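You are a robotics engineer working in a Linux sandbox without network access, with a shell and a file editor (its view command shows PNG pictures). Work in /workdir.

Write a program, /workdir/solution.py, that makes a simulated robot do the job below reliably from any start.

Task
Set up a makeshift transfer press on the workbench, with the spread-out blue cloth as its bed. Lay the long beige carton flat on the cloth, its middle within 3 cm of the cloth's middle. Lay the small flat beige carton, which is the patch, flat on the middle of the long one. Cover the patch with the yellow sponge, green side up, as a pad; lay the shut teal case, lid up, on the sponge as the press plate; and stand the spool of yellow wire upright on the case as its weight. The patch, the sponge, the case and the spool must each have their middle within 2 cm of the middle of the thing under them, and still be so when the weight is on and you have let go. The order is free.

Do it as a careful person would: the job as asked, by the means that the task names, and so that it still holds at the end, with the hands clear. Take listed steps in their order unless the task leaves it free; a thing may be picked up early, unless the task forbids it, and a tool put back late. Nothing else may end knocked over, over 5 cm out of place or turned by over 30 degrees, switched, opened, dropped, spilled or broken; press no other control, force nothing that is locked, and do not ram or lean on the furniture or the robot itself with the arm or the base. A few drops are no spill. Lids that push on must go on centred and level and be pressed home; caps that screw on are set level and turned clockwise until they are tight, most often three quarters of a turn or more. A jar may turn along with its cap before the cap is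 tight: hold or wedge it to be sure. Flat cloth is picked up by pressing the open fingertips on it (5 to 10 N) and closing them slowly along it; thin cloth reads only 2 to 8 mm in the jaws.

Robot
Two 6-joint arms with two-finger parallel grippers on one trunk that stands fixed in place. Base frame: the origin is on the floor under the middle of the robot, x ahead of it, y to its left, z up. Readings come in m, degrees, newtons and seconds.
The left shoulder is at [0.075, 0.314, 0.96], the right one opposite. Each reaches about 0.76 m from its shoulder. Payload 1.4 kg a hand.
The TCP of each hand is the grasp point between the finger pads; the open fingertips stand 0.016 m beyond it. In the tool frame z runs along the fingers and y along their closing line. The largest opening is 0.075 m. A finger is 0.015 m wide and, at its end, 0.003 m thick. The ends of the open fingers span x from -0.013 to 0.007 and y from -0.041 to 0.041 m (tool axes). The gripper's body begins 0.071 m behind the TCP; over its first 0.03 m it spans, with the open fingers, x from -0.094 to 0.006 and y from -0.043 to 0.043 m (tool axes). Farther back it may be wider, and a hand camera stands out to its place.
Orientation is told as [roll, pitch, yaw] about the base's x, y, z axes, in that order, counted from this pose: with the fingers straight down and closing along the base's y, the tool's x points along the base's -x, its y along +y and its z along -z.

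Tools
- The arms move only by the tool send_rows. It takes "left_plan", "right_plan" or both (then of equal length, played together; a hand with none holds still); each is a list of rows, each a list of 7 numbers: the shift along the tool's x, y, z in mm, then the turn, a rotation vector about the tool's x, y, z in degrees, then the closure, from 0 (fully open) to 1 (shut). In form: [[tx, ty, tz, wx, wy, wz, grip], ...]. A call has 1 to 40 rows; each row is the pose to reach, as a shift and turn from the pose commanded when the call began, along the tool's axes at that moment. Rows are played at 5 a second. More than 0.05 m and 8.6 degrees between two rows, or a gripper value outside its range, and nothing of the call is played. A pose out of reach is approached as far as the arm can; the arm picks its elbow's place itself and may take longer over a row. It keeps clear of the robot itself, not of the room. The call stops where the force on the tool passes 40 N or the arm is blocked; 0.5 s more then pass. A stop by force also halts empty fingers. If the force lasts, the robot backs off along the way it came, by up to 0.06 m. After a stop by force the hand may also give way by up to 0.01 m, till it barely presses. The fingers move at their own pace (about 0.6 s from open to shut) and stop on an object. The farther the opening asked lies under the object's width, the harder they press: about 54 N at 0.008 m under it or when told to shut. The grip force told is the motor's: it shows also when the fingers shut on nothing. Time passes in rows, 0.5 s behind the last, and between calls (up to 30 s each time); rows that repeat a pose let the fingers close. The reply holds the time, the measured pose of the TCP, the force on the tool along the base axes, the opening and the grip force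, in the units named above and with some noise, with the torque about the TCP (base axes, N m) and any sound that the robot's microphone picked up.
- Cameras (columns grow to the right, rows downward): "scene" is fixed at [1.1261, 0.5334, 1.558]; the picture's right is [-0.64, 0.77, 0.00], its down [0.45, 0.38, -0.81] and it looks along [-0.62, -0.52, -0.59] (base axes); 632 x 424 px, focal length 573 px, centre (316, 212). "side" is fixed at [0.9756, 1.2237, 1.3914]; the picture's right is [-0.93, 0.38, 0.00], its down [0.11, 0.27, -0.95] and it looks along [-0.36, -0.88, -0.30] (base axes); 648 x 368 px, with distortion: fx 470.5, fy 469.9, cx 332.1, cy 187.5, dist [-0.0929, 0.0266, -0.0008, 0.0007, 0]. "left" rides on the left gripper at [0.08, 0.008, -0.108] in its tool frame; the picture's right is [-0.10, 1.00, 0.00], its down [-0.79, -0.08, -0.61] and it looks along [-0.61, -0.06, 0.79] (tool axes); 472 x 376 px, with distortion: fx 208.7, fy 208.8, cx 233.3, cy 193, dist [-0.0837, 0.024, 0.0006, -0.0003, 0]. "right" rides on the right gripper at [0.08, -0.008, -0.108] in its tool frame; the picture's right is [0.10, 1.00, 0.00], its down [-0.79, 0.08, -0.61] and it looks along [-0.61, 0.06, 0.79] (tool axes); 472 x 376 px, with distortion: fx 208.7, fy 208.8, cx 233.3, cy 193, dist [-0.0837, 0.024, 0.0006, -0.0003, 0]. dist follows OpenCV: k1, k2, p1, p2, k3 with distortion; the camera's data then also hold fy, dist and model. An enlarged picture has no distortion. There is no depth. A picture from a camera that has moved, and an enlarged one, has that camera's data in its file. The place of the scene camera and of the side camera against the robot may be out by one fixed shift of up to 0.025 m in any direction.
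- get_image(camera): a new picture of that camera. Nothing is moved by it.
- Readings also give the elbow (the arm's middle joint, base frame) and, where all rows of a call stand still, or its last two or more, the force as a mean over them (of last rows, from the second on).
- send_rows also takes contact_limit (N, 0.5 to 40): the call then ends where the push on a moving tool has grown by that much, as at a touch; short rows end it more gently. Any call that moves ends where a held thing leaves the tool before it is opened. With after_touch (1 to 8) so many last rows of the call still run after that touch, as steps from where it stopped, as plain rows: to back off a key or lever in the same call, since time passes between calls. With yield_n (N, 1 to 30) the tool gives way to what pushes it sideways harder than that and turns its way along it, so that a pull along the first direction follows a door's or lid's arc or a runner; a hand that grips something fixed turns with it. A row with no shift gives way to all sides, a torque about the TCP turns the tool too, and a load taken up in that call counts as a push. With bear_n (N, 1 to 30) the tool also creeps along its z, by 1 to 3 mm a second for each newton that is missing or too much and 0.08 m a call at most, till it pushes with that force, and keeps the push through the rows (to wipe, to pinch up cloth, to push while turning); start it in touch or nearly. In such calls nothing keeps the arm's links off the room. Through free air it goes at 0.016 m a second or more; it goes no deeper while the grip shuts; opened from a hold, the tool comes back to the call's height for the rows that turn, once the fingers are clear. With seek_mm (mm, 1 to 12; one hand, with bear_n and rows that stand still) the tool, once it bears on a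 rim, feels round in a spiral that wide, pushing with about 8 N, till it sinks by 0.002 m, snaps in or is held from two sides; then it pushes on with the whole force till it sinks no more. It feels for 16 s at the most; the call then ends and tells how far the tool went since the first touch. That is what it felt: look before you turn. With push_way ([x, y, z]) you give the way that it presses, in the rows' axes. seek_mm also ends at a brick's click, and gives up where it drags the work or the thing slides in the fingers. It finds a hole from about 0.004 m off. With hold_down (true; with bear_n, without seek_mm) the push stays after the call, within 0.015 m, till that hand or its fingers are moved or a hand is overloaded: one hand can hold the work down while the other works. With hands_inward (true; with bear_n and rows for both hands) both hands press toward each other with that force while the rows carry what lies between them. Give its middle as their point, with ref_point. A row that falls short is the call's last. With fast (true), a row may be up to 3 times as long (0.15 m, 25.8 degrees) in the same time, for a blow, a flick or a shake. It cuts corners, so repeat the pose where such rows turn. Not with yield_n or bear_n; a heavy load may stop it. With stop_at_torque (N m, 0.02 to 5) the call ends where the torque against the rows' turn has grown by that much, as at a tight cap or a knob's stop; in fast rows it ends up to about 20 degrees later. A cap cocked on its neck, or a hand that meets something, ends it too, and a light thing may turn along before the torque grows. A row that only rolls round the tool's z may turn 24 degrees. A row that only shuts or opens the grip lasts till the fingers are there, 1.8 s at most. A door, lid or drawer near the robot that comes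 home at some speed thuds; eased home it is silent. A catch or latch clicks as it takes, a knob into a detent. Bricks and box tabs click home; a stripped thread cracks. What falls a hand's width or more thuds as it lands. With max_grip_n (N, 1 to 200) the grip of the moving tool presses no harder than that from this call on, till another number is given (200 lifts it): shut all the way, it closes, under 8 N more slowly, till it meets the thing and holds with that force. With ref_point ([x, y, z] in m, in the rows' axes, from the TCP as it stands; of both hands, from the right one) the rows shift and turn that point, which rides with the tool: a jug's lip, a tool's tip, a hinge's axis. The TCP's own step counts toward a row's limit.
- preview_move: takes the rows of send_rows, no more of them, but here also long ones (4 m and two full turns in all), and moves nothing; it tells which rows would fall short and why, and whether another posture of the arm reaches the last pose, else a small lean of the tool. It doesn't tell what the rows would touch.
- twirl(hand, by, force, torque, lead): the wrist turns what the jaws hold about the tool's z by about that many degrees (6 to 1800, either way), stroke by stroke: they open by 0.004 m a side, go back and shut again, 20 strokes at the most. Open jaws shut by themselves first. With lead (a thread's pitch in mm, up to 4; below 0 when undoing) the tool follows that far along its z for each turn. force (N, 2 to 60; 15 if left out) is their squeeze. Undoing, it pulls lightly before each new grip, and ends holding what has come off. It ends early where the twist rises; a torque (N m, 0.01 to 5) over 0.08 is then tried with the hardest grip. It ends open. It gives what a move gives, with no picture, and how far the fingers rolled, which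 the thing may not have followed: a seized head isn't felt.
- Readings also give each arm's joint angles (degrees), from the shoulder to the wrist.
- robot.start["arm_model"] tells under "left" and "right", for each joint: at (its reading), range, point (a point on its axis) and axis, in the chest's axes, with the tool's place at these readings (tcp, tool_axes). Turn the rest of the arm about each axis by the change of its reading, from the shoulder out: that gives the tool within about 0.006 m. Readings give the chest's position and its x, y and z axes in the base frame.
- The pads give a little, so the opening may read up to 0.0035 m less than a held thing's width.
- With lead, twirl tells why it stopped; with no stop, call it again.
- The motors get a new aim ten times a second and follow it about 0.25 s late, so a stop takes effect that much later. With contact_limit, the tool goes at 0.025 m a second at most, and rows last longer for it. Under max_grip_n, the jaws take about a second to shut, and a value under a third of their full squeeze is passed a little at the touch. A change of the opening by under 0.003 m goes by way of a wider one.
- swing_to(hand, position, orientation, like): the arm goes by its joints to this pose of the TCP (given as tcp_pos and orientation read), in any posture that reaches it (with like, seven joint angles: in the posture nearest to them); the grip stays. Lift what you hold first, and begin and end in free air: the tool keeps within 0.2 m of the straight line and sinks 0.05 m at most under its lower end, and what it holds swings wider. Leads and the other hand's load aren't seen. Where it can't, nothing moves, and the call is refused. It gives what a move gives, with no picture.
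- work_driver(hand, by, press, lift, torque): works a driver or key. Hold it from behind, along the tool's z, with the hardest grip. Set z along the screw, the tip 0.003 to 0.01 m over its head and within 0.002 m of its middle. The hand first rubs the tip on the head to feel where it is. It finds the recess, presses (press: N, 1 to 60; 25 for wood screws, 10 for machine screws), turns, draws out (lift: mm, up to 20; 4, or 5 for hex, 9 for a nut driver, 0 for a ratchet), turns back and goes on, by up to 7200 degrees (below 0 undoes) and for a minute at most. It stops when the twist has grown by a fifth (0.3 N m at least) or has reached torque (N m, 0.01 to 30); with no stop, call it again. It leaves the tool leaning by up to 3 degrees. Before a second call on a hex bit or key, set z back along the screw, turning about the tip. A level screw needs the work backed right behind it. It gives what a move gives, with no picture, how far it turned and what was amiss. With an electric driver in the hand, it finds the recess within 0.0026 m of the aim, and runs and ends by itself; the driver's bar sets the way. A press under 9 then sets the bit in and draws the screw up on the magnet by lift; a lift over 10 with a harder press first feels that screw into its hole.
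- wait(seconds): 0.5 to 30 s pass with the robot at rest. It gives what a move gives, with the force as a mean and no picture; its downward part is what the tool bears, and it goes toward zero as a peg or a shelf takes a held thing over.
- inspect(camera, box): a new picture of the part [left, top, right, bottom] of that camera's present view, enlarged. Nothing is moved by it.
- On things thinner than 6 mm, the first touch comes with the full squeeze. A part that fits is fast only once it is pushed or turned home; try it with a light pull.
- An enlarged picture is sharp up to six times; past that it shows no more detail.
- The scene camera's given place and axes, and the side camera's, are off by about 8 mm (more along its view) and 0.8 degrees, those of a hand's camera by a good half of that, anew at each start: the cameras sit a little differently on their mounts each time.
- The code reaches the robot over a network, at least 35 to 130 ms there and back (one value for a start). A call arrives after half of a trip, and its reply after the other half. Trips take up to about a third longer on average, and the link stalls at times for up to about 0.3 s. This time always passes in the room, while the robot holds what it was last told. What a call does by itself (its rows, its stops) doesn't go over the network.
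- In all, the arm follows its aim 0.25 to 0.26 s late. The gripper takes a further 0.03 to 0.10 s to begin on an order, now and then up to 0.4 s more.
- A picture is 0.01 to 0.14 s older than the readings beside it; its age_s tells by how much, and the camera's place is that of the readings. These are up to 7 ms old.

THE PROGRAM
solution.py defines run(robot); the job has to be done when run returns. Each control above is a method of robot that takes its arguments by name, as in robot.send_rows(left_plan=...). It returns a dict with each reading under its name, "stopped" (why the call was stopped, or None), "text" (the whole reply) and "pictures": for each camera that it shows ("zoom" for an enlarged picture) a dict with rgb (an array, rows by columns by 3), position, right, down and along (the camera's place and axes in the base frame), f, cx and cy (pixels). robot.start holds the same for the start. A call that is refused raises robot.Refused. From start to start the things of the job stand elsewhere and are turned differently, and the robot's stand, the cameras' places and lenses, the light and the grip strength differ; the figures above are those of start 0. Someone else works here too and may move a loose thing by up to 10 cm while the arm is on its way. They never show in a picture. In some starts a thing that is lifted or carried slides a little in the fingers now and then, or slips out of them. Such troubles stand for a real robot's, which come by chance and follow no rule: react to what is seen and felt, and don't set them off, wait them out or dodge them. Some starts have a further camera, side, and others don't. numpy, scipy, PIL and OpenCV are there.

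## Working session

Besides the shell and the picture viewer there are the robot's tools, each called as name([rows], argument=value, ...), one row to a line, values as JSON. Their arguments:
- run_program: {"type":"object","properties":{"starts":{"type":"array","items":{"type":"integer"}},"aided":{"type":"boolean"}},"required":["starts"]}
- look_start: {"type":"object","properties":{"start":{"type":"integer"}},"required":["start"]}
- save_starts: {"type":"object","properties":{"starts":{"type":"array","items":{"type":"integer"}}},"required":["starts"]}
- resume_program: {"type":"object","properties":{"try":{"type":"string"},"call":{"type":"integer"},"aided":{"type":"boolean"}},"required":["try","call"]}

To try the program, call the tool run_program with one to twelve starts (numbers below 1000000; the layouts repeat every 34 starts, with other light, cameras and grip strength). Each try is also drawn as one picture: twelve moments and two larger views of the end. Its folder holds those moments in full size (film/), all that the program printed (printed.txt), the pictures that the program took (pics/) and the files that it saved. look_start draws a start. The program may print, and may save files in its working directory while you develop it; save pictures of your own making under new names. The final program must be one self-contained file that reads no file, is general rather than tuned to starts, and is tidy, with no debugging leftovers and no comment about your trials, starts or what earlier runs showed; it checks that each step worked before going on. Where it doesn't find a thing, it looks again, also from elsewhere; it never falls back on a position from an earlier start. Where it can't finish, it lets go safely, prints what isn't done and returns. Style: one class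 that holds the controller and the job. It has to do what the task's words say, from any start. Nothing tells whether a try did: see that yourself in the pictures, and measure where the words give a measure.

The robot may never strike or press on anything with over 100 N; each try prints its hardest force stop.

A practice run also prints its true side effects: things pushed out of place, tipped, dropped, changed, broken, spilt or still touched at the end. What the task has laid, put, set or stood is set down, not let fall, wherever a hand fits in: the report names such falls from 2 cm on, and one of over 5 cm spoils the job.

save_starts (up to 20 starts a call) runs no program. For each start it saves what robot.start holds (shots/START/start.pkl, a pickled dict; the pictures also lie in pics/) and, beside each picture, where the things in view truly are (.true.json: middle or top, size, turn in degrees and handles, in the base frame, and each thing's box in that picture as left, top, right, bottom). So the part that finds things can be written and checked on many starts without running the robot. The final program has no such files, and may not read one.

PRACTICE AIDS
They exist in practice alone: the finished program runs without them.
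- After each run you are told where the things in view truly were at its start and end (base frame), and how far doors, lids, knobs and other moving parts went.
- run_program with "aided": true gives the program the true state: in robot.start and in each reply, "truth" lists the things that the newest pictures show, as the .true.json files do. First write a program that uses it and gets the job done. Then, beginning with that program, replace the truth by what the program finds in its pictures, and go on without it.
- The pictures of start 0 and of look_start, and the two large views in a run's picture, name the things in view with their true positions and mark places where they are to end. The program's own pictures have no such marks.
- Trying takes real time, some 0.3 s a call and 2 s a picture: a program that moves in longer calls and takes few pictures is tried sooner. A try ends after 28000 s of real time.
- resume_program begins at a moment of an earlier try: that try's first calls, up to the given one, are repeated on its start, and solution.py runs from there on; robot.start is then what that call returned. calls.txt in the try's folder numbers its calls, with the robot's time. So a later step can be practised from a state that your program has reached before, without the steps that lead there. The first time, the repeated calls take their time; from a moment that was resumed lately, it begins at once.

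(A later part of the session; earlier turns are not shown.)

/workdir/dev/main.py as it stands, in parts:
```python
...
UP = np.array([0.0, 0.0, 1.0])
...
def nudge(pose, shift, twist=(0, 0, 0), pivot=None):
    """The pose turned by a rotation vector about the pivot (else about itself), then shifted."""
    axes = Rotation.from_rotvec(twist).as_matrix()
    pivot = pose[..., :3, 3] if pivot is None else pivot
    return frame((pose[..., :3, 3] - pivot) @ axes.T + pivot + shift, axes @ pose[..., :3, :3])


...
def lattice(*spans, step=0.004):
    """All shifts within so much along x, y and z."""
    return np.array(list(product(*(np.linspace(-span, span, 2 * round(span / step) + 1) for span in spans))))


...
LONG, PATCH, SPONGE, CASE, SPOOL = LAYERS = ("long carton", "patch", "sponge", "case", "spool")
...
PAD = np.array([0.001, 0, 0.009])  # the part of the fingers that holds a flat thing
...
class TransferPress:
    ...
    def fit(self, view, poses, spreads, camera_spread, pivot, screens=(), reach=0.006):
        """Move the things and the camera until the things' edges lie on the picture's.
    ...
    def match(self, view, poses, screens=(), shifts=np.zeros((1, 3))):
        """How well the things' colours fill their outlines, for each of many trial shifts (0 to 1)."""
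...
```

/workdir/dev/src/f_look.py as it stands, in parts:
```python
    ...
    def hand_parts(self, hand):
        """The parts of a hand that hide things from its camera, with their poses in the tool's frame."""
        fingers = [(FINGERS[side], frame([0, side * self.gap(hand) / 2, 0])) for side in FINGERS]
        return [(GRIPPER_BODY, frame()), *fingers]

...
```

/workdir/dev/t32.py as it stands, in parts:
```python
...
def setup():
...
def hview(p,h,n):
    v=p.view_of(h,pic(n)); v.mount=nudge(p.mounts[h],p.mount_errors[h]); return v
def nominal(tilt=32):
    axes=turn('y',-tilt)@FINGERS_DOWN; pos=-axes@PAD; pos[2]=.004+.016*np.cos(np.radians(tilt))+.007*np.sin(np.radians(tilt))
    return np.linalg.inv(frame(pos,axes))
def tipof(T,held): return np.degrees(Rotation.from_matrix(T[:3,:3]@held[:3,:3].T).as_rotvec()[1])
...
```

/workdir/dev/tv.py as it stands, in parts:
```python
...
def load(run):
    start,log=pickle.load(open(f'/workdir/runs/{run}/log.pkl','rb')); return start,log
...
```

```bash
cd /workdir/dev; cat > t38.py <<'E'
from t32 import *
p,h=setup(); name=CASE
for n in ('151','156'):
    held0=held=nominal(42)
    v=hview(p,h,n); view=SimpleNamespace(**vars(v)|{'pose':v.mount}); screens=p.hand_parts(h)
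    shifts,guesses=lattice(.028,0,.028),[held]
    for tip in (0,-7,7,-14,14,-21,-28,-35):
        t=nudge(held,0,np.radians([0,tip,0]),PAD); sc=p.match(view,{name:t},screens,shifts)-4*np.linalg.norm(shifts,axis=1); guesses.append(nudge(t,shifts[sc.argmax()]))
    for g in guesses:
        moved,found=p.fit(view,{name:g},{name:[.004,.001,.004,0,.015,0]},[0]*6,UP,screens)
        _,_,tipping,sliding=np.linalg.norm(moved[name]-held,axis=0); doubt=1.25*tipping+min(10*sliding,.22)+100*abs(moved[name][1,3]); m=p.match(view,moved,screens)[0]
        print(n,'tip %.1f'%tipof(moved[name],held0),(moved[name]-held0)[:3,3]*1000,'found %.2f match %.2f doubt %.2f total %.2f'%(found[name],m,doubt,found[name]+m-doubt))
R=pickle.load(open('/tmp/tips.pkl','rb'))
S=sorted((round(o[np.argmax(o[:,0]-1.25*o[:,1]-o[:,2]),0],2),round(o[:,0].max(),2),tag) for tag,o in R); print(len(S),[(float(a),float(b),c) for a,b,c in S[:16]])
for tag,o in R:
    k=np.argmax(o[:,0]-1.25*o[:,1]-o[:,2])
    if abs(o[k,3])>4: print(tag,'tip %.0f score %.2f level %.2f slide %.0f'%(o[k,3],o[k,0],o[:2,0].max(),o[k,7]),end='; ')
E
python t38.py
```

```text
151 tip 0.3 [2.29 0.79 9.39] found 0.49 match 0.64 doubt 0.18 total 0.94
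151 tip 0.1 [16.12  0.18 21.58] found 0.56 match 0.67 doubt 0.24 total 0.99
151 tip -7.6 [7.28 0.39 9.49] found 0.74 match 0.73 doubt 0.33 total 1.15
151 tip 6.8 [19.19  0.22 23.7 ] found 0.56 match 0.58 doubt 0.39 total 0.75
151 tip -14.1 [ 4.42  0.29 17.26] found 0.67 match 0.85 doubt 0.51 total 1.01
151 tip 14.0 [-12.89   0.21  24.22] found 0.57 match 0.62 doubt 0.55 total 0.64
151 tip -21.6 [ 7.93  0.19 16.97] found 1.00 match 0.88 doubt 0.67 total 1.21
151 tip -26.7 [ 5.91  0.34 20.49] found 0.95 match 0.89 doubt 0.82 total 1.01
151 tip -34.7 [ 2.33 -1.02 27.88] found 0.70 match 0.73 doubt 1.07 total 0.36
156 tip 0.4 [1.99 0.58 9.56] found 0.44 match 0.63 doubt 0.16 total 0.91
156 tip -0.1 [16.82  0.11 19.61] found 0.55 match 0.66 doubt 0.23 total 0.98
156 tip -7.3 [13.27  0.02 20.17] found 0.66 match 0.75 doubt 0.38 total 1.02
156 tip 7.0 [19.72  0.   23.49] found 0.54 match 0.56 doubt 0.37 total 0.73
156 tip -14.3 [ 4.89  0.09 16.77] found 0.66 match 0.86 doubt 0.50 total 1.03
156 tip 14.0 [23.86  0.1  22.37] found 0.77 match 0.75 doubt 0.53 total 0.99
156 tip -21.6 [ 8.39  0.01 16.34] found 1.00 match 0.88 doubt 0.65 total 1.23
156 tip -26.7 [ 6.38  0.26 20.45] found 0.91 match 0.88 doubt 0.82 total 0.97
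156 tip -34.9 [ 2.87 -0.82 27.52] found 0.68 match 0.74 doubt 1.05 total 0.36
362 [(1.45, 1.68, '052_2008:135'), (1.53, 1.78, '052_2008:139'), (1.55, 1.7, '046_308:140'), (1.6, 1.72, '037_94:159'), (1.63, 1.89, '046_308:144'), (1.64, 1.73, '044_94:146'), (1.69, 1.7, '037_240:135'), (1.69, 1.74, '036_240:146'), (1.7, 1.81, '064_2042:131'), (1.71, 1.83, '037_94:163'), (1.74, 1.74, '036_230:180'), (1.74, 1.74, '059_2032:151'), (1.74, 1.84, '044_94:150'), (1.76, 1.94, '063_2040:190'), (1.77, 1.77, '036_230:184'), (1.78, 1.78, '037_240:139')]
032_6:130 tip -8 score 1.90 level 1.66 slide 21; 032_6:134 tip -8 score 1.93 level 1.61 slide 4; 036_220:152 tip -13 score 1.89 level 1.24 slide 10; 036_220:156 tip -13 score 1.89 level 1.24 slide 7; 036_234:177 tip -6 score 1.92 level 1.43 slide 8; 036_234:181 tip -6 score 1.93 level 1.46 slide 5; 043_1018:119 tip -8 score 1.88 level 1.47 slide 13; 043_1018:123 tip -8 score 1.88 level 1.48 slide 5; 043_1024:140 tip -14 score 1.89 level 1.33 slide 20; 043_1024:144 tip -14 score 1.89 level 1.47 slide 9; 043_1039:129 tip -6 score 1.94 level 1.82 slide 9; 043_1039:133 tip -6 score 1.95 level 1.41 slide 10; 044_1092:124 tip -8 score 1.88 level 1.43 slide 7; 044_220:141 tip -4 score 1.93 level 1.84 slide 3; 046_302:132 tip -7 score 1.88 level 1.46 slide 4; 046_307:133 tip -6 score 1.96 level 1.47 slide 11; 046_309:128 tip -5 score 1.92 level 1.80 slide 3; 052_2002:123 tip -15 score 1.85 level 1.33 slide 23; 058_2021:133 tip -6 score 1.94 level 1.79 slide 17; 
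```

```bash
cd /workdir/dev; ls; cmp final_066.py ../solution.py && echo same; cat build.sh; cat src/f_look.py
```

```text
a.txt
a2.txt
b.txt
b2.txt
base.py
build.sh
col.py
col2.py
cont.py
e1.py
e2.py
e3.py
e4.py
e5.py
e6.py
ed.py
final_048.py
final_066.py
firm.py
fr.py
held
hooks.py
j6.py
jumps.py
kp.py
lay.py
m0.png
m10.png
m20.png
m30.png
main.py
mk.sh
mkheld.py
mkpick.py
mont.py
occ.py
offs.py
p1.py
p2.py
p3.py
p4.py
p5.py
p6.py
p7.py
picks
pnp1.py
redo.py
s438.pkl
show.py
sl.py
sol_backup.py
src
src_old1
src_old10
src_old2
src_old3
src_old4
src_old5
src_old6
src_old7
src_old8
src_old9
stopdbg.py
summ.py
t1.py
t10.py
t11.py
t12.py
t13.py
t14.py
t15.py
t16.py
t17.py
t18.py
t19.py
t2.py
t20.py
t21.py
t22.py
t23.py
t24.py
t25.py
t26.py
t27.py
t28.py
t3.py
t30.py
t31.py
t32.py
t33.py
t34.py
t35.py
t36.py
t37.py
t38.py
t4.py
t5.py
t6.py
t7.py
t8.py
t9.py
tc.py
th.py
th2.py
th3.py
tint.py
tm.py
top.py
tp.py
tq.py
ts.py
ts2.py
tv.py
tw.py
v.png
v2.png
vb.sh
vis0.py
x1.py
x10.py
x11.py
x2.py
x3.py
x4.py
x5.py
x6.py
x7.py
x8.py
x9.py
same
#!/bin/bash
cd /workdir/dev; cat src/[a-g]_*.py > main.py
if [ "$1" = final ]; then cp main.py ../solution.py; else cat main.py hooks.py $1 > ../solution.py; fi
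python -m py_compile ../solution.py
    # ------------------------------------------------------------------ finding things

    def next_layer(self):
        """The layer that belongs on the pile's top, in a tuple that is empty if there is none."""
        return LAYERS[LAYERS.index(self.pile[-1]) + 1:][:1] if self.pile else ()

    def resting_height(self, spot):
        return CLOTH_TOP if self.cloth is not None and self.depth(self.cloth, spot) > 0 else BENCH

    def hand_parts(self, hand):
        """The parts of a hand that hide things from its camera, with their poses in the tool's frame."""
        fingers = [(FINGERS[side], frame([0, side * self.gap(hand) / 2, 0])) for side in FINGERS]
        return [(GRIPPER_BODY, frame()), *fingers]

    def screens(self, skip=(), hand=None):
        """The parts that may hide things: other things, and the hand that looks, with its load."""
        parts = [(part, place) for name, place in self.places.items() if name not in skip for part in PARTS[name]]
        if hand:
            tool = self.tool(hand)
            parts += [(part, tool @ pose) for part, pose in self.hand_parts(hand)]
            if hand in self.held and self.held[hand][0] not in skip:
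                name, held = self.held[hand]
                parts += [(part, tool @ held) for part in PARTS[name]]
        return parts

    @staticmethod
    def outlines(mask):
        """The outlines of a mask's regions, the largest first."""
        found = cv2.findContours(mask, cv2.RETR_EXTERNAL, cv2.CHAIN_APPROX_NONE)[0]
        return sorted(found, key=cv2.contourArea, reverse=True)

    def find_cloth(self, view):
        """Note the cloth's outline and middle, if enough of it shows."""
        mask = cv2.morphologyEx((view.likeness["blue"] > 0.5).astype(np.uint8), cv2.MORPH_OPEN, np.ones((3, 3)))
        rims = [self.unproject(view, rim[:, 0], CLOTH_TOP)[:, :2] for rim in self.outlines(mask)[:4] if len(rim) > 40]
        if rims:
            rim = np.vstack([rim for rim in rims if np.linalg.norm(rim.mean(0) - rims[0].mean(0)) < 0.25])
            outline = cv2.convexHull(rim.astype(np.float32))
            centre, sides, _ = cv2.minAreaRect(outline)
            if 0.28 < min(sides) and max(sides) < 0.40:
                self.cloth, self.middle = outline, np.array(centre)

    def find_wall(self, view):
        """Note the bench's longest edge that has the whole robot on its inner side: the wall stands behind it."""
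        top = np.maximum(view.likeness["wood"] * ramp(view.tint[..., 2], -1.1, -0.7), view.likeness["blue"]) > 0.5
        top = cv2.morphologyEx(top.astype(np.uint8), cv2.MORPH_CLOSE, np.ones((3, 3)))
        top = cv2.morphologyEx(top, cv2.MORPH_OPEN, np.ones((7, 7)))
        longest = 10
        for outline in self.outlines(top)[:1]:
            pixels = outline[np.all((outline > 2) & (outline < np.array(top.shape[::-1]) - 3), 2)]
            rim = self.unproject(view, pixels, BENCH) * [1, 1, 0]
            rim = rim[np.linalg.norm(rim, axis=1) < 1.3]
            for outward, along, _ in np.swapaxes(turn("z", np.arange(0, 360, 0.5)), 1, 2):
                offset = np.percentile(rim @ outward, 97)
                edge = rim[abs(rim @ outward - offset) < 0.006]
                length = len(np.unique(np.round(edge @ along, 2)))
                if length > longest and max(base @ outward for base in ARM_BASE.values()) + 0.05 < offset < 0.9:
                    longest, self.wall = length, (edge, outward, along)
        if longest > 10:
            edge, outward, along = self.wall
            slope, offset = np.polyfit(edge @ along, edge @ outward, 1)
            self.wall = np.r_[outward - slope * along, offset + WALL_GAP]

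    def best_match(self, view, name, pose, span, rise, screens):
        """The pose near the given one, at any heading, in which the thing's colours match best."""
        shifts, best = lattice(span, span, rise), (-1, pose)
        for yaw in range(0, 180, {SPOOL: 180, LONG: 6}.get(name, 15)):
            turned = nudge(pose, 0, np.radians(yaw) * UP)
            scores = self.match(view, {name: turned}, screens, shifts)
            if scores.max() > best[0]:
                best = scores.max(), nudge(turned, shifts[scores.argmax()])
        return best

    def likely_places(self, view, name):
        """Poses at which the bench, seen from above, shows the thing's top, its flank, and bare ground around."""
        length, width, height = SIZE[name]
        grid = np.mgrid[0.15:1.05:0.004, -0.9:0.9:0.004, BENCH + height:1].squeeze().transpose(1, 2, 0)
        pixels = self.project(view, grid)[0]
        top, flank, wood, cloth = (self.sample(view.likeness[colour], pixels)
                                   for colour in (PARTS[name][-1].colour, PARTS[name][0].colour, "wood", "blue"))
        around = (1 - top) * (0.3 + 0.7 * np.max([flank, wood, cloth], 0))
        offsets = np.mgrid[-0.1:0.101:0.004, -0.1:0.101:0.004].transpose(1, 2, 0)
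        yaws, scores = np.arange(0, 180, 10), []
        for yaw in yaws:
            beyond = np.max(abs(offsets @ turn("z", yaw)[:2, :2]) - [length / 2, width / 2], -1)
            inside, ring = (mask / mask.sum() for mask in (beyond < -0.002, (beyond > 0.002) & (beyond < 0.016)))
            scores.append(cv2.filter2D(top, -1, inside) * cv2.filter2D(around, -1, ring)
                          * (0.4 + 0.6 * ramp(cv2.filter2D(flank, -1, ring), 0, 0.1)))
        best = np.max(scores, 0)
        peaks = np.argwhere((best == cv2.dilate(best, np.ones((15, 15)))) & (best > 0.08))
        for row, column in sorted(peaks, key=lambda peak: -best[tuple(peak)])[:4]:
            spot = grid[row, column]
            yaw = yaws[np.argmax([score[row, column] for score in scores])]
            yield frame([*spot[:2], self.resting_height(spot)], turn("z", yaw))

    def search(self, view, name, screens):
        """Look for a thing all over a picture, and on the pile if it comes next.  Gives what might be it:
        scores (0 to 1) and poses."""
        guesses = []
        for pose in self.likely_places(view, name):
            guesses += [pose, self.best_match(view, name, pose, 0.012, 0, screens)[1]]
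        if name in self.next_layer():
            guesses.append(self.best_match(view, name, frame(self.goal_of(name)), 0.032, 0, screens)[1])
        return [self.confirm(view, name, guess, screens) for guess in guesses]

    def locate(self, view, names, hand=None):
        """Note where a picture shows these loose things.  No two things can be at the same place."""
        screens, finds = self.screens(set(LAYERS) - set(self.pile), hand), []
        settled = {name: place for name, place in self.places.items() if name not in names}

        def apart(name, place):
            return not any(self.overlap(name, place, *entry) for entry in settled.items())

        for name in names:
            options = [self.confirm(view, name, self.places[name], screens)] if name in self.places else []
            if not options or options[0][0] < 0.6:
                options = [option for option in options + self.search(view, name, screens) if apart(name, option[1])]
                if hand is None and max((score for score, _ in options), default=0) < 0.6:
                    options = self.confirm_closely(name, options, screens)
            finds += [(score, name, place) for score, place in options if score > 0.38]
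        for _, name, place in sorted(finds, key=lambda find: -find[0]):
            if name not in settled and apart(name, place):
                self.places[name] = settled[name] = place
                bedded = name == LONG and not self.pile and np.linalg.norm(place[:2, 3] - self.middle) < 0.018
                if bedded or place[2, 3] > CLOTH_TOP + 0.008:
                    self.pile.append(name)

    def overlap(self, name, place, other, pose):
        """Whether two things lie at one level, with the middle of either in the other."""
        gaps = (self.distance(place, np.array([[0, 0, SIZE[name][2] / 2, 0]]), other, pose),
                self.distance(pose, np.array([[0, 0, SIZE[other][2] / 2, 0]]), name, place))
        return abs(place[2, 3] - pose[2, 3]) < 0.009 and min(gaps) < 0.004

    def confirm_closely(self, name, options, screens):
        """Judge the best few doubtful finds anew, each in an enlarged scene picture."""
        judged = []
        for score, place in sorted(options, key=lambda option: -option[0]):
            known = any(self.overlap(name, place, name, pose) for _, pose in judged)
            if score > 0.12 and len(judged) < 3 and not known:
                view = self.scene_view(self.corners(name, place))
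                guesses = place, self.best_match(view, name, place, 0.012, 0, screens)[1]
                outcomes = [self.confirm(view, name, guess, screens) for guess in guesses]
                judged.append(max(outcomes, key=lambda outcome: outcome[0]))
        return judged

    def confirm(self, view, name, pose, screens):
        """Fit a lying thing in a picture whose camera may be nearer or farther than thought.  Gives a score
        (0 to 1) and the thing's pose."""
        moved, found = self.fit(view, {name: pose}, {name: [0.04, 0.04, 0.03, 0, 0, 0.3]}, [0] * 6, UP, screens, 0.008)
        ray = moved[name][:3, 3] + SIZE[name][2] / 2 * UP - view.pose[:3, 3]
        rise = pose[2, 3] - moved[name][2, 3]
        score = found[name] * self.match(view, moved, screens)[0] * ramp(abs(rise), 0.09, 0.05)
        return score, nudge(moved[name], ray * rise / ray[2])

    def still_there(self, name):
        """Whether the scene camera sees a thing at its place."""
        place = self.places[name]
        score, pose = self.confirm(self.scene_view(self.corners(name, place)), name, place, self.screens([name]))
        return score > 0.25 and np.linalg.norm((pose - place)[:2, 3]) < 0.012

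    def scene_view(self, around=None):
        """A picture from the scene camera: whole, or enlarged about some points."""
        if around is None:
            picture = self.robot.get_image(camera="scene")["pictures"]["scene"]
        else:
            whole = self.wholes["scene"]
            whole.pose = whole.pose if self.scene_pose is None else self.scene_pose
            picture = self.robot.inspect(camera="scene", box=self.box_about(whole, around, 12))["pictures"]["zoom"]
        view = self.view_of("scene", picture)
        view.pose = view.pose if self.scene_pose is None else self.scene_pose
        return view

    def box_about(self, view, points, margin):
        """The part of a picture, of the picture's own shape, that holds the points."""
        size = np.array(view.rgb.shape[1::-1])
        pixels = np.clip(self.project(view, points)[0], 0, size)
        half = size * np.clip(np.max((np.ptp(pixels, axis=0) + 2 * margin) / size), 0.2, 1) / 2
        centre = np.clip((pixels.min(0) + pixels.max(0)) / 2, half, size - half)
        return [int(edge) for edge in (*(centre - half), *(centre + half))]

    def survey(self):
        """Look over the bench with the scene camera: the cloth, the pile, and the loose things."""
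        view = self.scene_view()
        self.find_cloth(view)
        # A layer that has slipped from the hand may lie on the pile and hide its top.
        self.locate(view, [name for name in self.next_layer() if name not in self.places])
        self.check_pile(view)
        self.locate(view, [name for name in LAYERS if name not in self.pile and self.misses[name] < 2])
        if self.scene_pose is None:
            spreads = {name: [0.05, 0.05, 0, 0, 0, 0.2] for name in self.places}
            for _ in range(2):
                self.places.update(self.fit(view, self.places, spreads, [0, 0, 0.02, 0.012, 0.012, 0],
                                            view.pose[:3, 3], reach=0.004)[0])
            self.scene_pose = view.pose
            self.find_cloth(view)
            self.find_wall(view)

    def check_pile(self, whole):
        """Measure the pile in an enlarged scene picture.  Top layers that are not there are struck from it."""
        while self.pile:
            poses, shifts = self.as_stacked(self.pile), lattice(0.12, 0.12, 0)
            shift = shifts[self.match(whole, poses, (), shifts).argmax()]
            poses = {name: nudge(pose, shift) for name, pose in poses.items()}
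            view = self.scene_view(np.vstack([self.corners(name, pose) for name, pose in poses.items()]))
            terms = [0.01, 0.01, 0, 0, 0, 0.03], poses[LONG][:3, 3], ()
            best = self.seek_top(view, self.judge(view, view.pose, poses, *terms), self.pile, 0.06, *terms)
            if best.found[self.pile[-1]] > 0.45:
                for name, pose in best.poses.items():
                    self.places[name] = self.scene_pose @ np.linalg.inv(best.camera) @ pose
                return
            del self.places[self.pile.pop()]

    def judge(self, view, camera, poses, camera_spread, pivot, screens):
        """Fit one lying thing, or the layers of the pile, from a guess of the camera's pose.  Gives the
        outcome and its score (0 to 2)."""
        *lower, top = poses
        spreads = {name: [0.0015, 0.0015, 0.001, 0.015, 0.015, 0.03] for name in lower}
        spreads[top] = [0.004, 0.004, 0.001, 0.03, 0.03, 0.1] if lower else [0, 0, 0, 0, 0, 0.2]
        spreads[next(iter(poses))][2:5] = 0, 0, 0
        view.pose = camera
        moved, found = self.fit(view, poses, spreads, camera_spread, pivot, screens)
        shown = np.mean([found[name] for name in poses if name != PATCH or name == top])
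        return SimpleNamespace(camera=view.pose, poses=moved, found=found,
                               score=shown + self.match(view, moved, screens)[0])

    def seek_top(self, view, best, layers, margin, camera_spread, pivot, screens):
        """Try whether a pile of these layers, with the top one wherever it matches best, fits the picture
        better by a margin than the outcome so far."""
        if len(layers) == 1:
            return best
        view.pose, poses, top = best.camera, self.as_stacked(layers, best.poses), layers[-1]
        under = [(part, poses[name]) for name in layers[:-1] for part in PARTS[name]]
        poses[top] = self.best_match(view, top, poses[top], 0.024, 0, [*screens, *under])[1]
        other = self.judge(view, best.camera, poses, camera_spread, pivot, screens)
        return other if other.score > best.score + margin else best

    def as_stacked(self, names, places=None):
        """The poses of the pile's layers if each lies level on the one under it."""
        places, heights = places or self.places, CLOTH_TOP + np.cumsum([0, *(SIZE[name][2] for name in names)])
        return {name: frame([*places[name][:2, 3], height], turn("z", heading(places[name][:3, 0])))
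                for name, height in zip(names, heights)}

    def look_around(self):
        """Look for what is missing from elsewhere: with the hands' cameras, and past the moved arms."""
        for hand, veer in product(HANDS, (0, -30, 30)):
            missing = [name for name in LAYERS if name not in self.places]
            if not missing and self.cloth is not None:
                break
            self.park(*set(HANDS) - {hand})
            toward = heading(np.r_[self.middle, 0] - ARM_BASE[hand])
            self.travel(hand, self.off_wall(hand, self.radial_pose(hand, toward + veer, 0.34, 1.06, 22), 0.06))
            self.find_cloth(self.scene_view())
            self.locate(self.hand_view(hand), missing, hand)
            self.locate(self.scene_view(), [name for name in missing
                                            if name not in self.places and self.misses[name] < 2])

    def hand_view(self, hand, around=None, margin=0):
        """A picture from a hand's camera, whole or enlarged about some points, with the camera's true pose as
        far as it is known."""
        self.settle(hand)
        whole = self.wholes[hand]
        mount = nudge(self.mounts[hand], self.mount_errors.get(hand, 0))
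        whole.pose = self.tool(hand) @ mount
        if around is None:
            picture = self.robot.get_image(camera=hand)["pictures"][hand]
        else:
            picture = self.robot.inspect(camera=hand, box=self.box_about(whole, around, margin))["pictures"]["zoom"]
        view = self.view_of(hand, picture)
        view.read, view.mount = view.pose @ np.linalg.inv(self.mounts[hand]), mount
        view.pose = self.as_true(hand, view.read) @ mount
        return view

    def calibrate(self, hand):
        """Learn how the hand's camera really sits, from where it sees the fingertips.  What lies behind them
        may mislead, so two views have to agree on each."""
        for other in self.anchored - {hand}:
            self.errors[hand] = self.errors[other][0], np.eye(3)
        toward, rays, agreed = np.r_[self.middle, 0] - ARM_BASE[hand], [], {}
        tips = np.array([TIP * [1, side, 1] for side in (-1, 1)])
        self.set_grip(hand, 0.0)
        for veer, draw_in in product((0, 12, -12, 22, -22), (0.1, 0.17)):
            radius = min(np.hypot(*toward[:2]), 0.56) - draw_in
            pose = self.radial_pose(hand, heading(toward) + veer, radius, self.free_height(), 24)
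            self.travel(hand, self.off_wall(hand, pose, 0.06))
            view = self.hand_view(hand, carry(self.tool(hand), tips), 50)
            view.pose = view.mount
            for side, expected in enumerate(self.project(view, tips)[0]):
                pixel = self.fingertip(view, expected)
                if pixel is not None:
                    ray = view.mount[:3, :3] @ unit(np.r_[(pixel - view.centre) / view.focal, 1])
                    agreed |= {side: unit(ray + earlier) for earlier in rays if np.linalg.norm(ray - earlier) < 0.005}
                    rays.append(ray)
            if len(agreed) == 2:
                across = [np.eye(3) - np.outer(agreed[side], agreed[side]) for side in (0, 1)]
                eye = np.linalg.solve(sum(across), across[0] @ tips[0] + across[1] @ tips[1])
                self.mount_errors[hand] = eye - view.mount[:3, 3]
                return

    @staticmethod
    def fingertip(view, pixel):
        """The topmost point of the dark finger near a pixel, or None if what lies behind it is too dark."""
        half = int(0.1 * view.focal)
        corner = np.maximum(pixel.astype(int) - half, 0)
        light = view.rgb[corner[1]:corner[1] + 2 * half, corner[0]:corner[0] + 2 * half].max(2)
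        light = cv2.resize(cv2.GaussianBlur(light, (0, 0), 0.5), None, fx=3, fy=3)
        behind, finger = np.percentile(light[:half], 20), np.percentile(light[-half:], 8)
        labels = cv2.connectedComponents((light < (behind + finger) / 2).astype(np.uint8))[1]
        if behind < 1.6 * finger or not labels[-1].any():
            return None
        rows, columns = np.nonzero(labels == np.bincount(labels[-1][labels[-1] > 0]).argmax())
        top = columns[rows < rows.min() + 9]
        if min(rows.min(), top.min(), light.shape[1] - 1 - top.max()) == 0:
            return None
        return corner + np.array([top.mean() + 0.5, rows.min()]) / 3 - 0.5

    @staticmethod
    def corners(name, pose):
        return carry(pose, slab(*SIZE[name][:2], [(0, 0), (SIZE[name][2], 0)]))

    def look(self, hand, names, doubt):
        """Look at a thing, or at the layers of the stack, and at what the hand holds.  `doubt` tells how far
        (m) they may be from where they are thought to be.  Tells whether they were seen."""
        around = [self.corners(name, self.places[name]) for name in names]
        if hand in self.held:
            around.append(self.corners(self.held[hand][0], self.tool(hand) @ self.held[hand][1]))
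        view = self.hand_view(hand, np.vstack(around), 15 + 1200 * doubt)
        if hand in self.held:
            self.see_held(hand, view)
        return bool(names) and self.see_lying(hand, view, names, doubt)

    def see_lying(self, hand, view, names, doubt):
        """Fit a lying thing or the pile in a hand's picture, and learn from that where the hand truly is.  Tells
        whether all is there."""
        start, screens, rise = view.pose, self.screens(names, hand), np.clip(doubt / 2, 0.009, 0.028)
        if len(names) == 1:
            poses = {names[0]: self.places[names[0]]}
            pose = self.best_match(view, names[0], poses[names[0]], doubt, rise, screens)[1]
            shift = pose[:3, 3] - poses[names[0]][:3, 3]
            guess = shift, {names[0]: nudge(pose, -shift)}
        else:
            poses, shifts = self.as_stacked(names), lattice(doubt, doubt, rise, step=0.003)
            guess = shifts[np.argmax(self.match(view, poses, screens, shifts) - np.linalg.norm(shifts, axis=1))], poses
        best = None
        for shift, poses in ((np.zeros(3), poses), guess):
            camera = nudge(start, -shift)
            terms = ([0.01, 0.01, 0.01, 0.03, 0.03, 0.002], (camera @ np.linalg.inv(view.mount))[:3, 3],
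                     self.screens(names) + [(part, nudge(pose, -shift)) for part, pose in self.screens(LAYERS, hand)])
            outcome = self.judge(view, camera, poses, *terms)
            if best is None or outcome.score > best.score + 0.05:
                best, best_terms = outcome, terms
        if hand not in self.held:
            best = self.seek_top(view, best, names, 0.1, *best_terms)
            if PATCH in names[:-1]:  # it cannot be seen under the sponge, but its height can
                best = self.seek_top(view, best, [name for name in names if name != PATCH], 0.2, *best_terms)
        if max(best.found.values()) < 0.5:
            return False
        tool = best.camera @ np.linalg.inv(view.mount)
        self.errors[hand] = tool[:3, 3] - view.read[:3, 3], view.read[:3, :3].T @ tool[:3, :3]
        self.anchored.add(hand)
        self.places.update({name: pose for name, pose in best.poses.items() if best.found[name] > 0.35})
        if len(best.poses) < len(names):
            self.pile.remove(PATCH)
            del self.places[PATCH]
            raise Setback("the patch has slid out from under the sponge")
        return best.found[names[-1]] > 0.35

    def see_held(self, hand, view):
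        """Fit the thing in the hand, which may have slid between the pads; the case may also have tipped."""
        name, held = self.held[hand]
        view, screens = SimpleNamespace(**vars(view) | {"pose": view.mount}), self.hand_parts(hand)
        shifts, guesses, outcomes = lattice(0.028, 0, 0.028), [held], []
        for tip in (0, -7, 7, -14, 14) if name == CASE else (0,):
            tipped = nudge(held, 0, np.radians([0, tip, 0]), PAD)
            scores = self.match(view, {name: tipped}, screens, shifts) - 4 * np.linalg.norm(shifts, axis=1)
            guesses.append(nudge(tipped, shifts[scores.argmax()]))
        spreads = {name: [0.004, 0.001, 0.004, 0, 0.015 * (name == CASE), 0]}
        for guess in guesses:
            moved, found = self.fit(view, {name: guess}, spreads, [0] * 6, UP, screens)
            _, _, tipping, sliding = np.linalg.norm(moved[name] - held, axis=0)
            doubt = 1.25 * tipping + min(10 * sliding, 0.22) + 100 * abs(moved[name][1, 3])
            outcomes.append((found[name] + self.match(view, moved, screens)[0], doubt, moved[name]))
        score, _, pose = max(outcomes, key=lambda outcome: outcome[0] - outcome[1])
        if score > 0.85:
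            self.held[hand] = name, pose
```

```bash
cd /workdir/dev; cat src/g_job.py
```

```text
    # ------------------------------------------------------------------ handling things

    def goal_of(self, name):
        """Where the middle of a layer's underside belongs.  All that the patch bears goes over its middle."""
        below = [layer for layer in self.pile if LAYERS.index(layer) < LAYERS.index(name)]
        if not below:
            return np.r_[self.middle, CLOTH_TOP]
        return np.r_[self.places[below[:2][-1]][:2, 3], self.places[below[-1]][2, 3] + SIZE[below[-1]][2]]

    def free_spot(self, hand):
        """A place on the cloth, clear of the pile and of other things, where the hand can set its load down."""
        name, held = self.held[hand]
        radius = np.hypot(*SIZE[name][:2]) / 2
        spots = np.r_[self.middle, CLOTH_TOP] + lattice(0.18, 0.18, 0, step=0.02)
        spots = spots[self.depth(self.cloth, spots) > 0.6 * radius + 0.008]
        gaps = [self.distance(frame(spots), np.array([[0, 0, 0, radius]]), *entry) for entry in self.places.items()]
        off_middle = np.linalg.norm(spots[:, :2] - self.middle, axis=1)
        gap = np.min([np.full(len(spots), 0.05) if name == LONG else off_middle - 0.06 - radius, *gaps], 0)
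        costs = 4 * ramp(gap, 0.05, 0) + 500 * np.maximum(-gap, 0) + 5 * off_middle
        costs += [min(self.settings(hand, name, held[None], spot, self.places)[1][0], 30) for spot in spots]
        return spots[costs.argmin()]

    def approach(self, name, goal, plan):
        """Bring the hand over a thing, looking twice on the way down.  Gives the plan as it then stands."""
        hand = plan.hand
        if hand not in self.mount_errors:
            self.calibrate(hand)
        self.set_grip(hand, float(plan.sliding), 10)
        doubt = 0.028 if hand in self.anchored else 0.056
        self.travel(hand, self.off_wall(hand, self.stand_off(hand, plan.pose, 0.08), 0.8 * doubt))
        for doubt in (doubt, 0.012):
            error = self.errors[hand]
            seen = self.look(hand, list(self.pile) if name in self.pile else [name], doubt)
            if seen and not self.misses[name] and np.linalg.norm((self.errors[hand][0] - error[0])[:2]) > 0.015:
                seen = self.still_there(name)  # either the hand is that far off, or the thing has been moved
            if not seen:
                self.errors[hand] = error
                self.misses[name] += 1
                self.anchored.discard(hand)
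                if name not in self.pile:
                    del self.places[name]
                raise Setback(f"the {name} is not where it was")
            plan = self.plan(name, goal, [hand], plan.sliding, plan.pose)
            if plan is None or plan.blockers:
                raise Setback(f"the {name} lies otherwise than thought")
            if doubt > 0.012:
                above = self.places[name][2, 3] + SIZE[name][2] + 0.03 - plan.pose[2, 3]
                self.glide(hand, self.stand_off(hand, plan.pose, above), 0.004)
        self.misses[name] = 0
        return plan

    def pick(self, name, goal, plan):
        """Take a thing and lift it."""
        hand, pose = plan.hand, self.approach(name, goal, plan).pose
        extent = abs(pose[:3, 1] @ self.places[name][:3, :3]) @ SIZE[name]
        self.set_grip(hand, max(0.0, round(1 - (extent + 0.025) / OPENING, 1)))  # no wider than it takes
        self.glide(hand, pose, 0.0025, step=0.006)
        lying = np.linalg.inv(self.tool(hand)) @ self.places[name]
        held = self.clamped(name, lying)
        self.set_grip(hand, 1.0, GRASPS[name][4][name in self.slipped])
        width, askew = np.linalg.norm(held[1, :2] * SIZE[name][:2]), np.linalg.norm(held[1, :2] - lying[1, :2])
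        if not -0.006 - 0.016 * (name == SPONGE) < self.gap(hand) - width < 0.005 + 0.015 * askew:
            self.fumbles.append(pose)
            raise Setback(f"the fingers did not get a good hold of the {name}")
        self.held[hand] = name, held
        del self.places[name]
        if name in self.pile:
            self.pile.remove(name)
        self.rise(hand, 0.035)

    def slide(self, name, plan):
        """Press the shut fingers lightly on a thing and draw it along; harder, if it has not followed before."""
        start = self.places[name][:3, 3]
        stuck = sum(np.linalg.norm(start - earlier) < 0.012 for earlier in self.strokes)
        if stuck > 3:
            raise Impasse(f"the {name} cannot be brought within reach")
        plan = self.approach(name, None, plan)
        self.glide(plan.hand, self.within_reach(plan.hand, nudge(plan.pose, 0.003 * UP), 0.002), 0.0025, step=0.006)
        rows = np.arange(29)
        shares, presses = np.interp(rows, (4, 24), (0, 1)), np.interp(rows, (0, 4, 24, 28), (0, 1, 1, 0))
        self.strokes.append(start)
        self.follow(plan.hand, nudge(plan.pose, shares[:, None] * plan.stroke), SLIDING_PRESS * 1.4 ** stuck * presses)
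        self.places[name] = nudge(self.places[name], plan.stroke)
        self.rise(plan.hand, 0.05)
        self.park(plan.hand)
        self.set_grip(plan.hand, 0.0)

    def put(self, hand, stacking):
        """Set the held thing down, on the pile or else aside on the cloth, and look at how it lies."""
        name = self.held[hand][0]
        under = list(self.pile) if stacking else []
        spot = None if stacking else self.free_spot(hand)

        def over(height):
            goal = self.goal_of(name) if stacking else spot
            poses, cost = self.settings(hand, name, self.held[hand][1][None], goal, self.places)
            if stacking and np.isinf(cost[0]):
                raise Setback(f"the {name} cannot be set on the pile as it is held")
            return self.within_reach(hand, nudge(poses[0], height * UP), 0.002)

        pose = over(0.035)
        if under:
            beside = pose[:3, 1] * np.sign(pose[:3, 1] @ (self.tool(hand) - pose)[:3, 3])
            back = 0.75 * (pose[2, 3] - BENCH) * ramp(-pose[2, 2], 0.8, 0.5)  # to have all of the pile in sight
            pose = nudge(pose, 0.075 * beside - back * pose[:3, 2] * [1, 1, 0])
        self.travel(hand, self.within_reach(hand, pose))
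        if not self.look(hand, under, 0.028 if hand in self.anchored else 0.056) and under:
            self.anchored.discard(hand)
            raise Setback("the pile is not as it was")
        if under:
            self.travel(hand, over(0.03))
        for _ in range(3):
            self.glide(hand, over(0.014), 0.004, step=0.008)
            self.look(hand, under, 0.012)
            if np.linalg.norm((over(0.014) - self.tool(hand))[:3, 3]) < 0.009:
                break
        self.glide(hand, over(0.008), 0.002, step=0.004)
        # Pressed on the patch, the squeezed sponge would shoot it away.
        self.glide(hand, over(0.004 if name == SPONGE else -0.002), step=0.004)
        place = self.tool(hand) @ self.held.pop(hand)[1]
        self.places[name] = frame([*place[:2, 3], (self.goal_of(name) if stacking else spot)[2]],
                                  turn("z", heading(place[:3, 0])))
        if stacking:
            self.pile.append(name)
            self.placings[name] += 1
        self.set_grip(hand, 0.0)
        self.glide(hand, self.stand_off(hand, self.tool(hand), 0.06))
        self.look(hand, under + [name], 0.009)

    def move(self, name, stacking, waiting=()):
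        """Put a thing on the pile, or aside; or first do what has to be done for that."""
        goal = self.goal_of(name) if stacking else None
        plan = self.plan(name, goal) or self.plan(name, None, sliding=True)
        if plan is None:
            raise Impasse(f"the {name} is out of reach")
        blockers = [other for other in plan.blockers if other not in waiting]
        if blockers:
            self.move(blockers[0], False, (*waiting, name))
        elif plan.sliding:
            self.slide(name, plan)
        else:
            self.pick(name, goal, plan)
            self.put(plan.hand, stacking)

    # ------------------------------------------------------------------ the job

    def sound_layers(self):
        """How many layers of the pile, from below, lie flat, centred and in their order.  The top one is held
        to a closer measure, which keeps the pile in balance, as long as trying again may help."""
        middle = self.middle
        for count, name in enumerate(self.pile):
            place, allowed = self.places[name], 0.027 if name == LONG else 0.017
            if name == self.pile[-1] and self.placings[name] < 3:
                middle, allowed = self.goal_of(name)[:2], 0.018 if name == LONG else 0.008
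            if name != LAYERS[count] or np.linalg.norm(place[:2, 3] - middle) > allowed or place[2, 2] < 0.99:
                return count
            middle = place[:2, 3]
        return len(self.pile)

    def advance(self):
        """Look at how things stand and do the next step.  Tells whether the press is complete."""
        for hand in HANDS:
            self.park(hand)
        self.survey()
        if self.cloth is None or len(self.places) < len(LAYERS):
            self.look_around()
        if self.cloth is None:
            raise Impasse("the cloth was not found")
        sound = self.sound_layers()
        if sound == len(LAYERS):
            return True
        name = LAYERS[sound]
        if self.pile[sound:] not in ([], [name]):
            self.move(self.pile[-1], False)
            return False
        if name not in self.places:
            raise Impasse(f"the {name} was not found")
        bed = np.array([[0, 0, 0, 0.09 if name == LONG else 0]])
        on_bed = [other for other, place in self.places.items() if other != name and other not in self.pile
                  and self.distance(frame(self.goal_of(LONG)), bed, other, place) < 0]
        self.move(on_bed[0] if on_bed else name, stacking=not on_bed)
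        return False

    def free_hand(self, hand):
        """Set aside what the hand still holds, or open it and lift it off the work."""
        if hand not in self.aims:
            self.wake(hand)
        if hand in self.held:
            self.rise(hand, 0.02)
            self.put(hand, False)
        elif self.grips[hand] or self.clearance(hand, self.tool(hand)) < 0.02:
            self.set_grip(hand, 0.0)
            self.rise(hand, 0.06)

    def wake(self, hand):
        """Draw the hand clear of the trunk, then lift and tilt it so that its camera sees the bench."""
        self.take_aim(hand)
        start = self.tool(hand)
        radius = np.linalg.norm(start[:2, 3] - ARM_BASE[hand][:2])
        if radius < 0.23:
            start = nudge(start, (radius - 0.27) * self.inward(hand, start))
            self.glide(hand, start)
        lifted = frame([*start[:2, 3], max(start[2, 3], 1.02)], turn("y", -30) @ FINGERS_DOWN)
        self.glide(hand, self.off_wall(hand, lifted, 0.06), step=0.025)

    def let_go(self, hand):
        """Lower a load that could not be set aside onto whatever is under it, and open the hand."""
        if hand in self.held:
            self.glide(hand, nudge(self.tool(hand), -self.clearance(hand, self.tool(hand)) * UP), step=0.006)
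            del self.held[hand]
            self.free_hand(hand)

    def build(self):
        """Go on step by step until the press stands."""
        setbacks = Counter()
        self.find_wall(self.wholes["scene"])
        self.find_cloth(self.wholes["scene"])
        for _ in range(50):
            try:
                for hand in HANDS:
                    self.free_hand(hand)
                if self.advance():
                    return
            except (Setback, self.robot.Refused) as setback:
                print(f"Looking again: {setback}")
                setbacks[str(setback)] += 1
                if setbacks[str(setback)] > 9:
                    raise Impasse(f"time and again {setback}") from setback
        raise Impasse("it took too many steps")

    def work(self):
        try:
            self.build()
            print("The press is set up.")
        except Impasse as impasse:
            for step, hand in product((self.free_hand, self.let_go, self.park), HANDS):
                with suppress(Setback, self.robot.Refused):
                    step(hand)
            print(f"Not done, since {impasse}. Not in place: {', '.join(LAYERS[self.sound_layers():])}.")


def run(robot):
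    TransferPress(robot).work()
```

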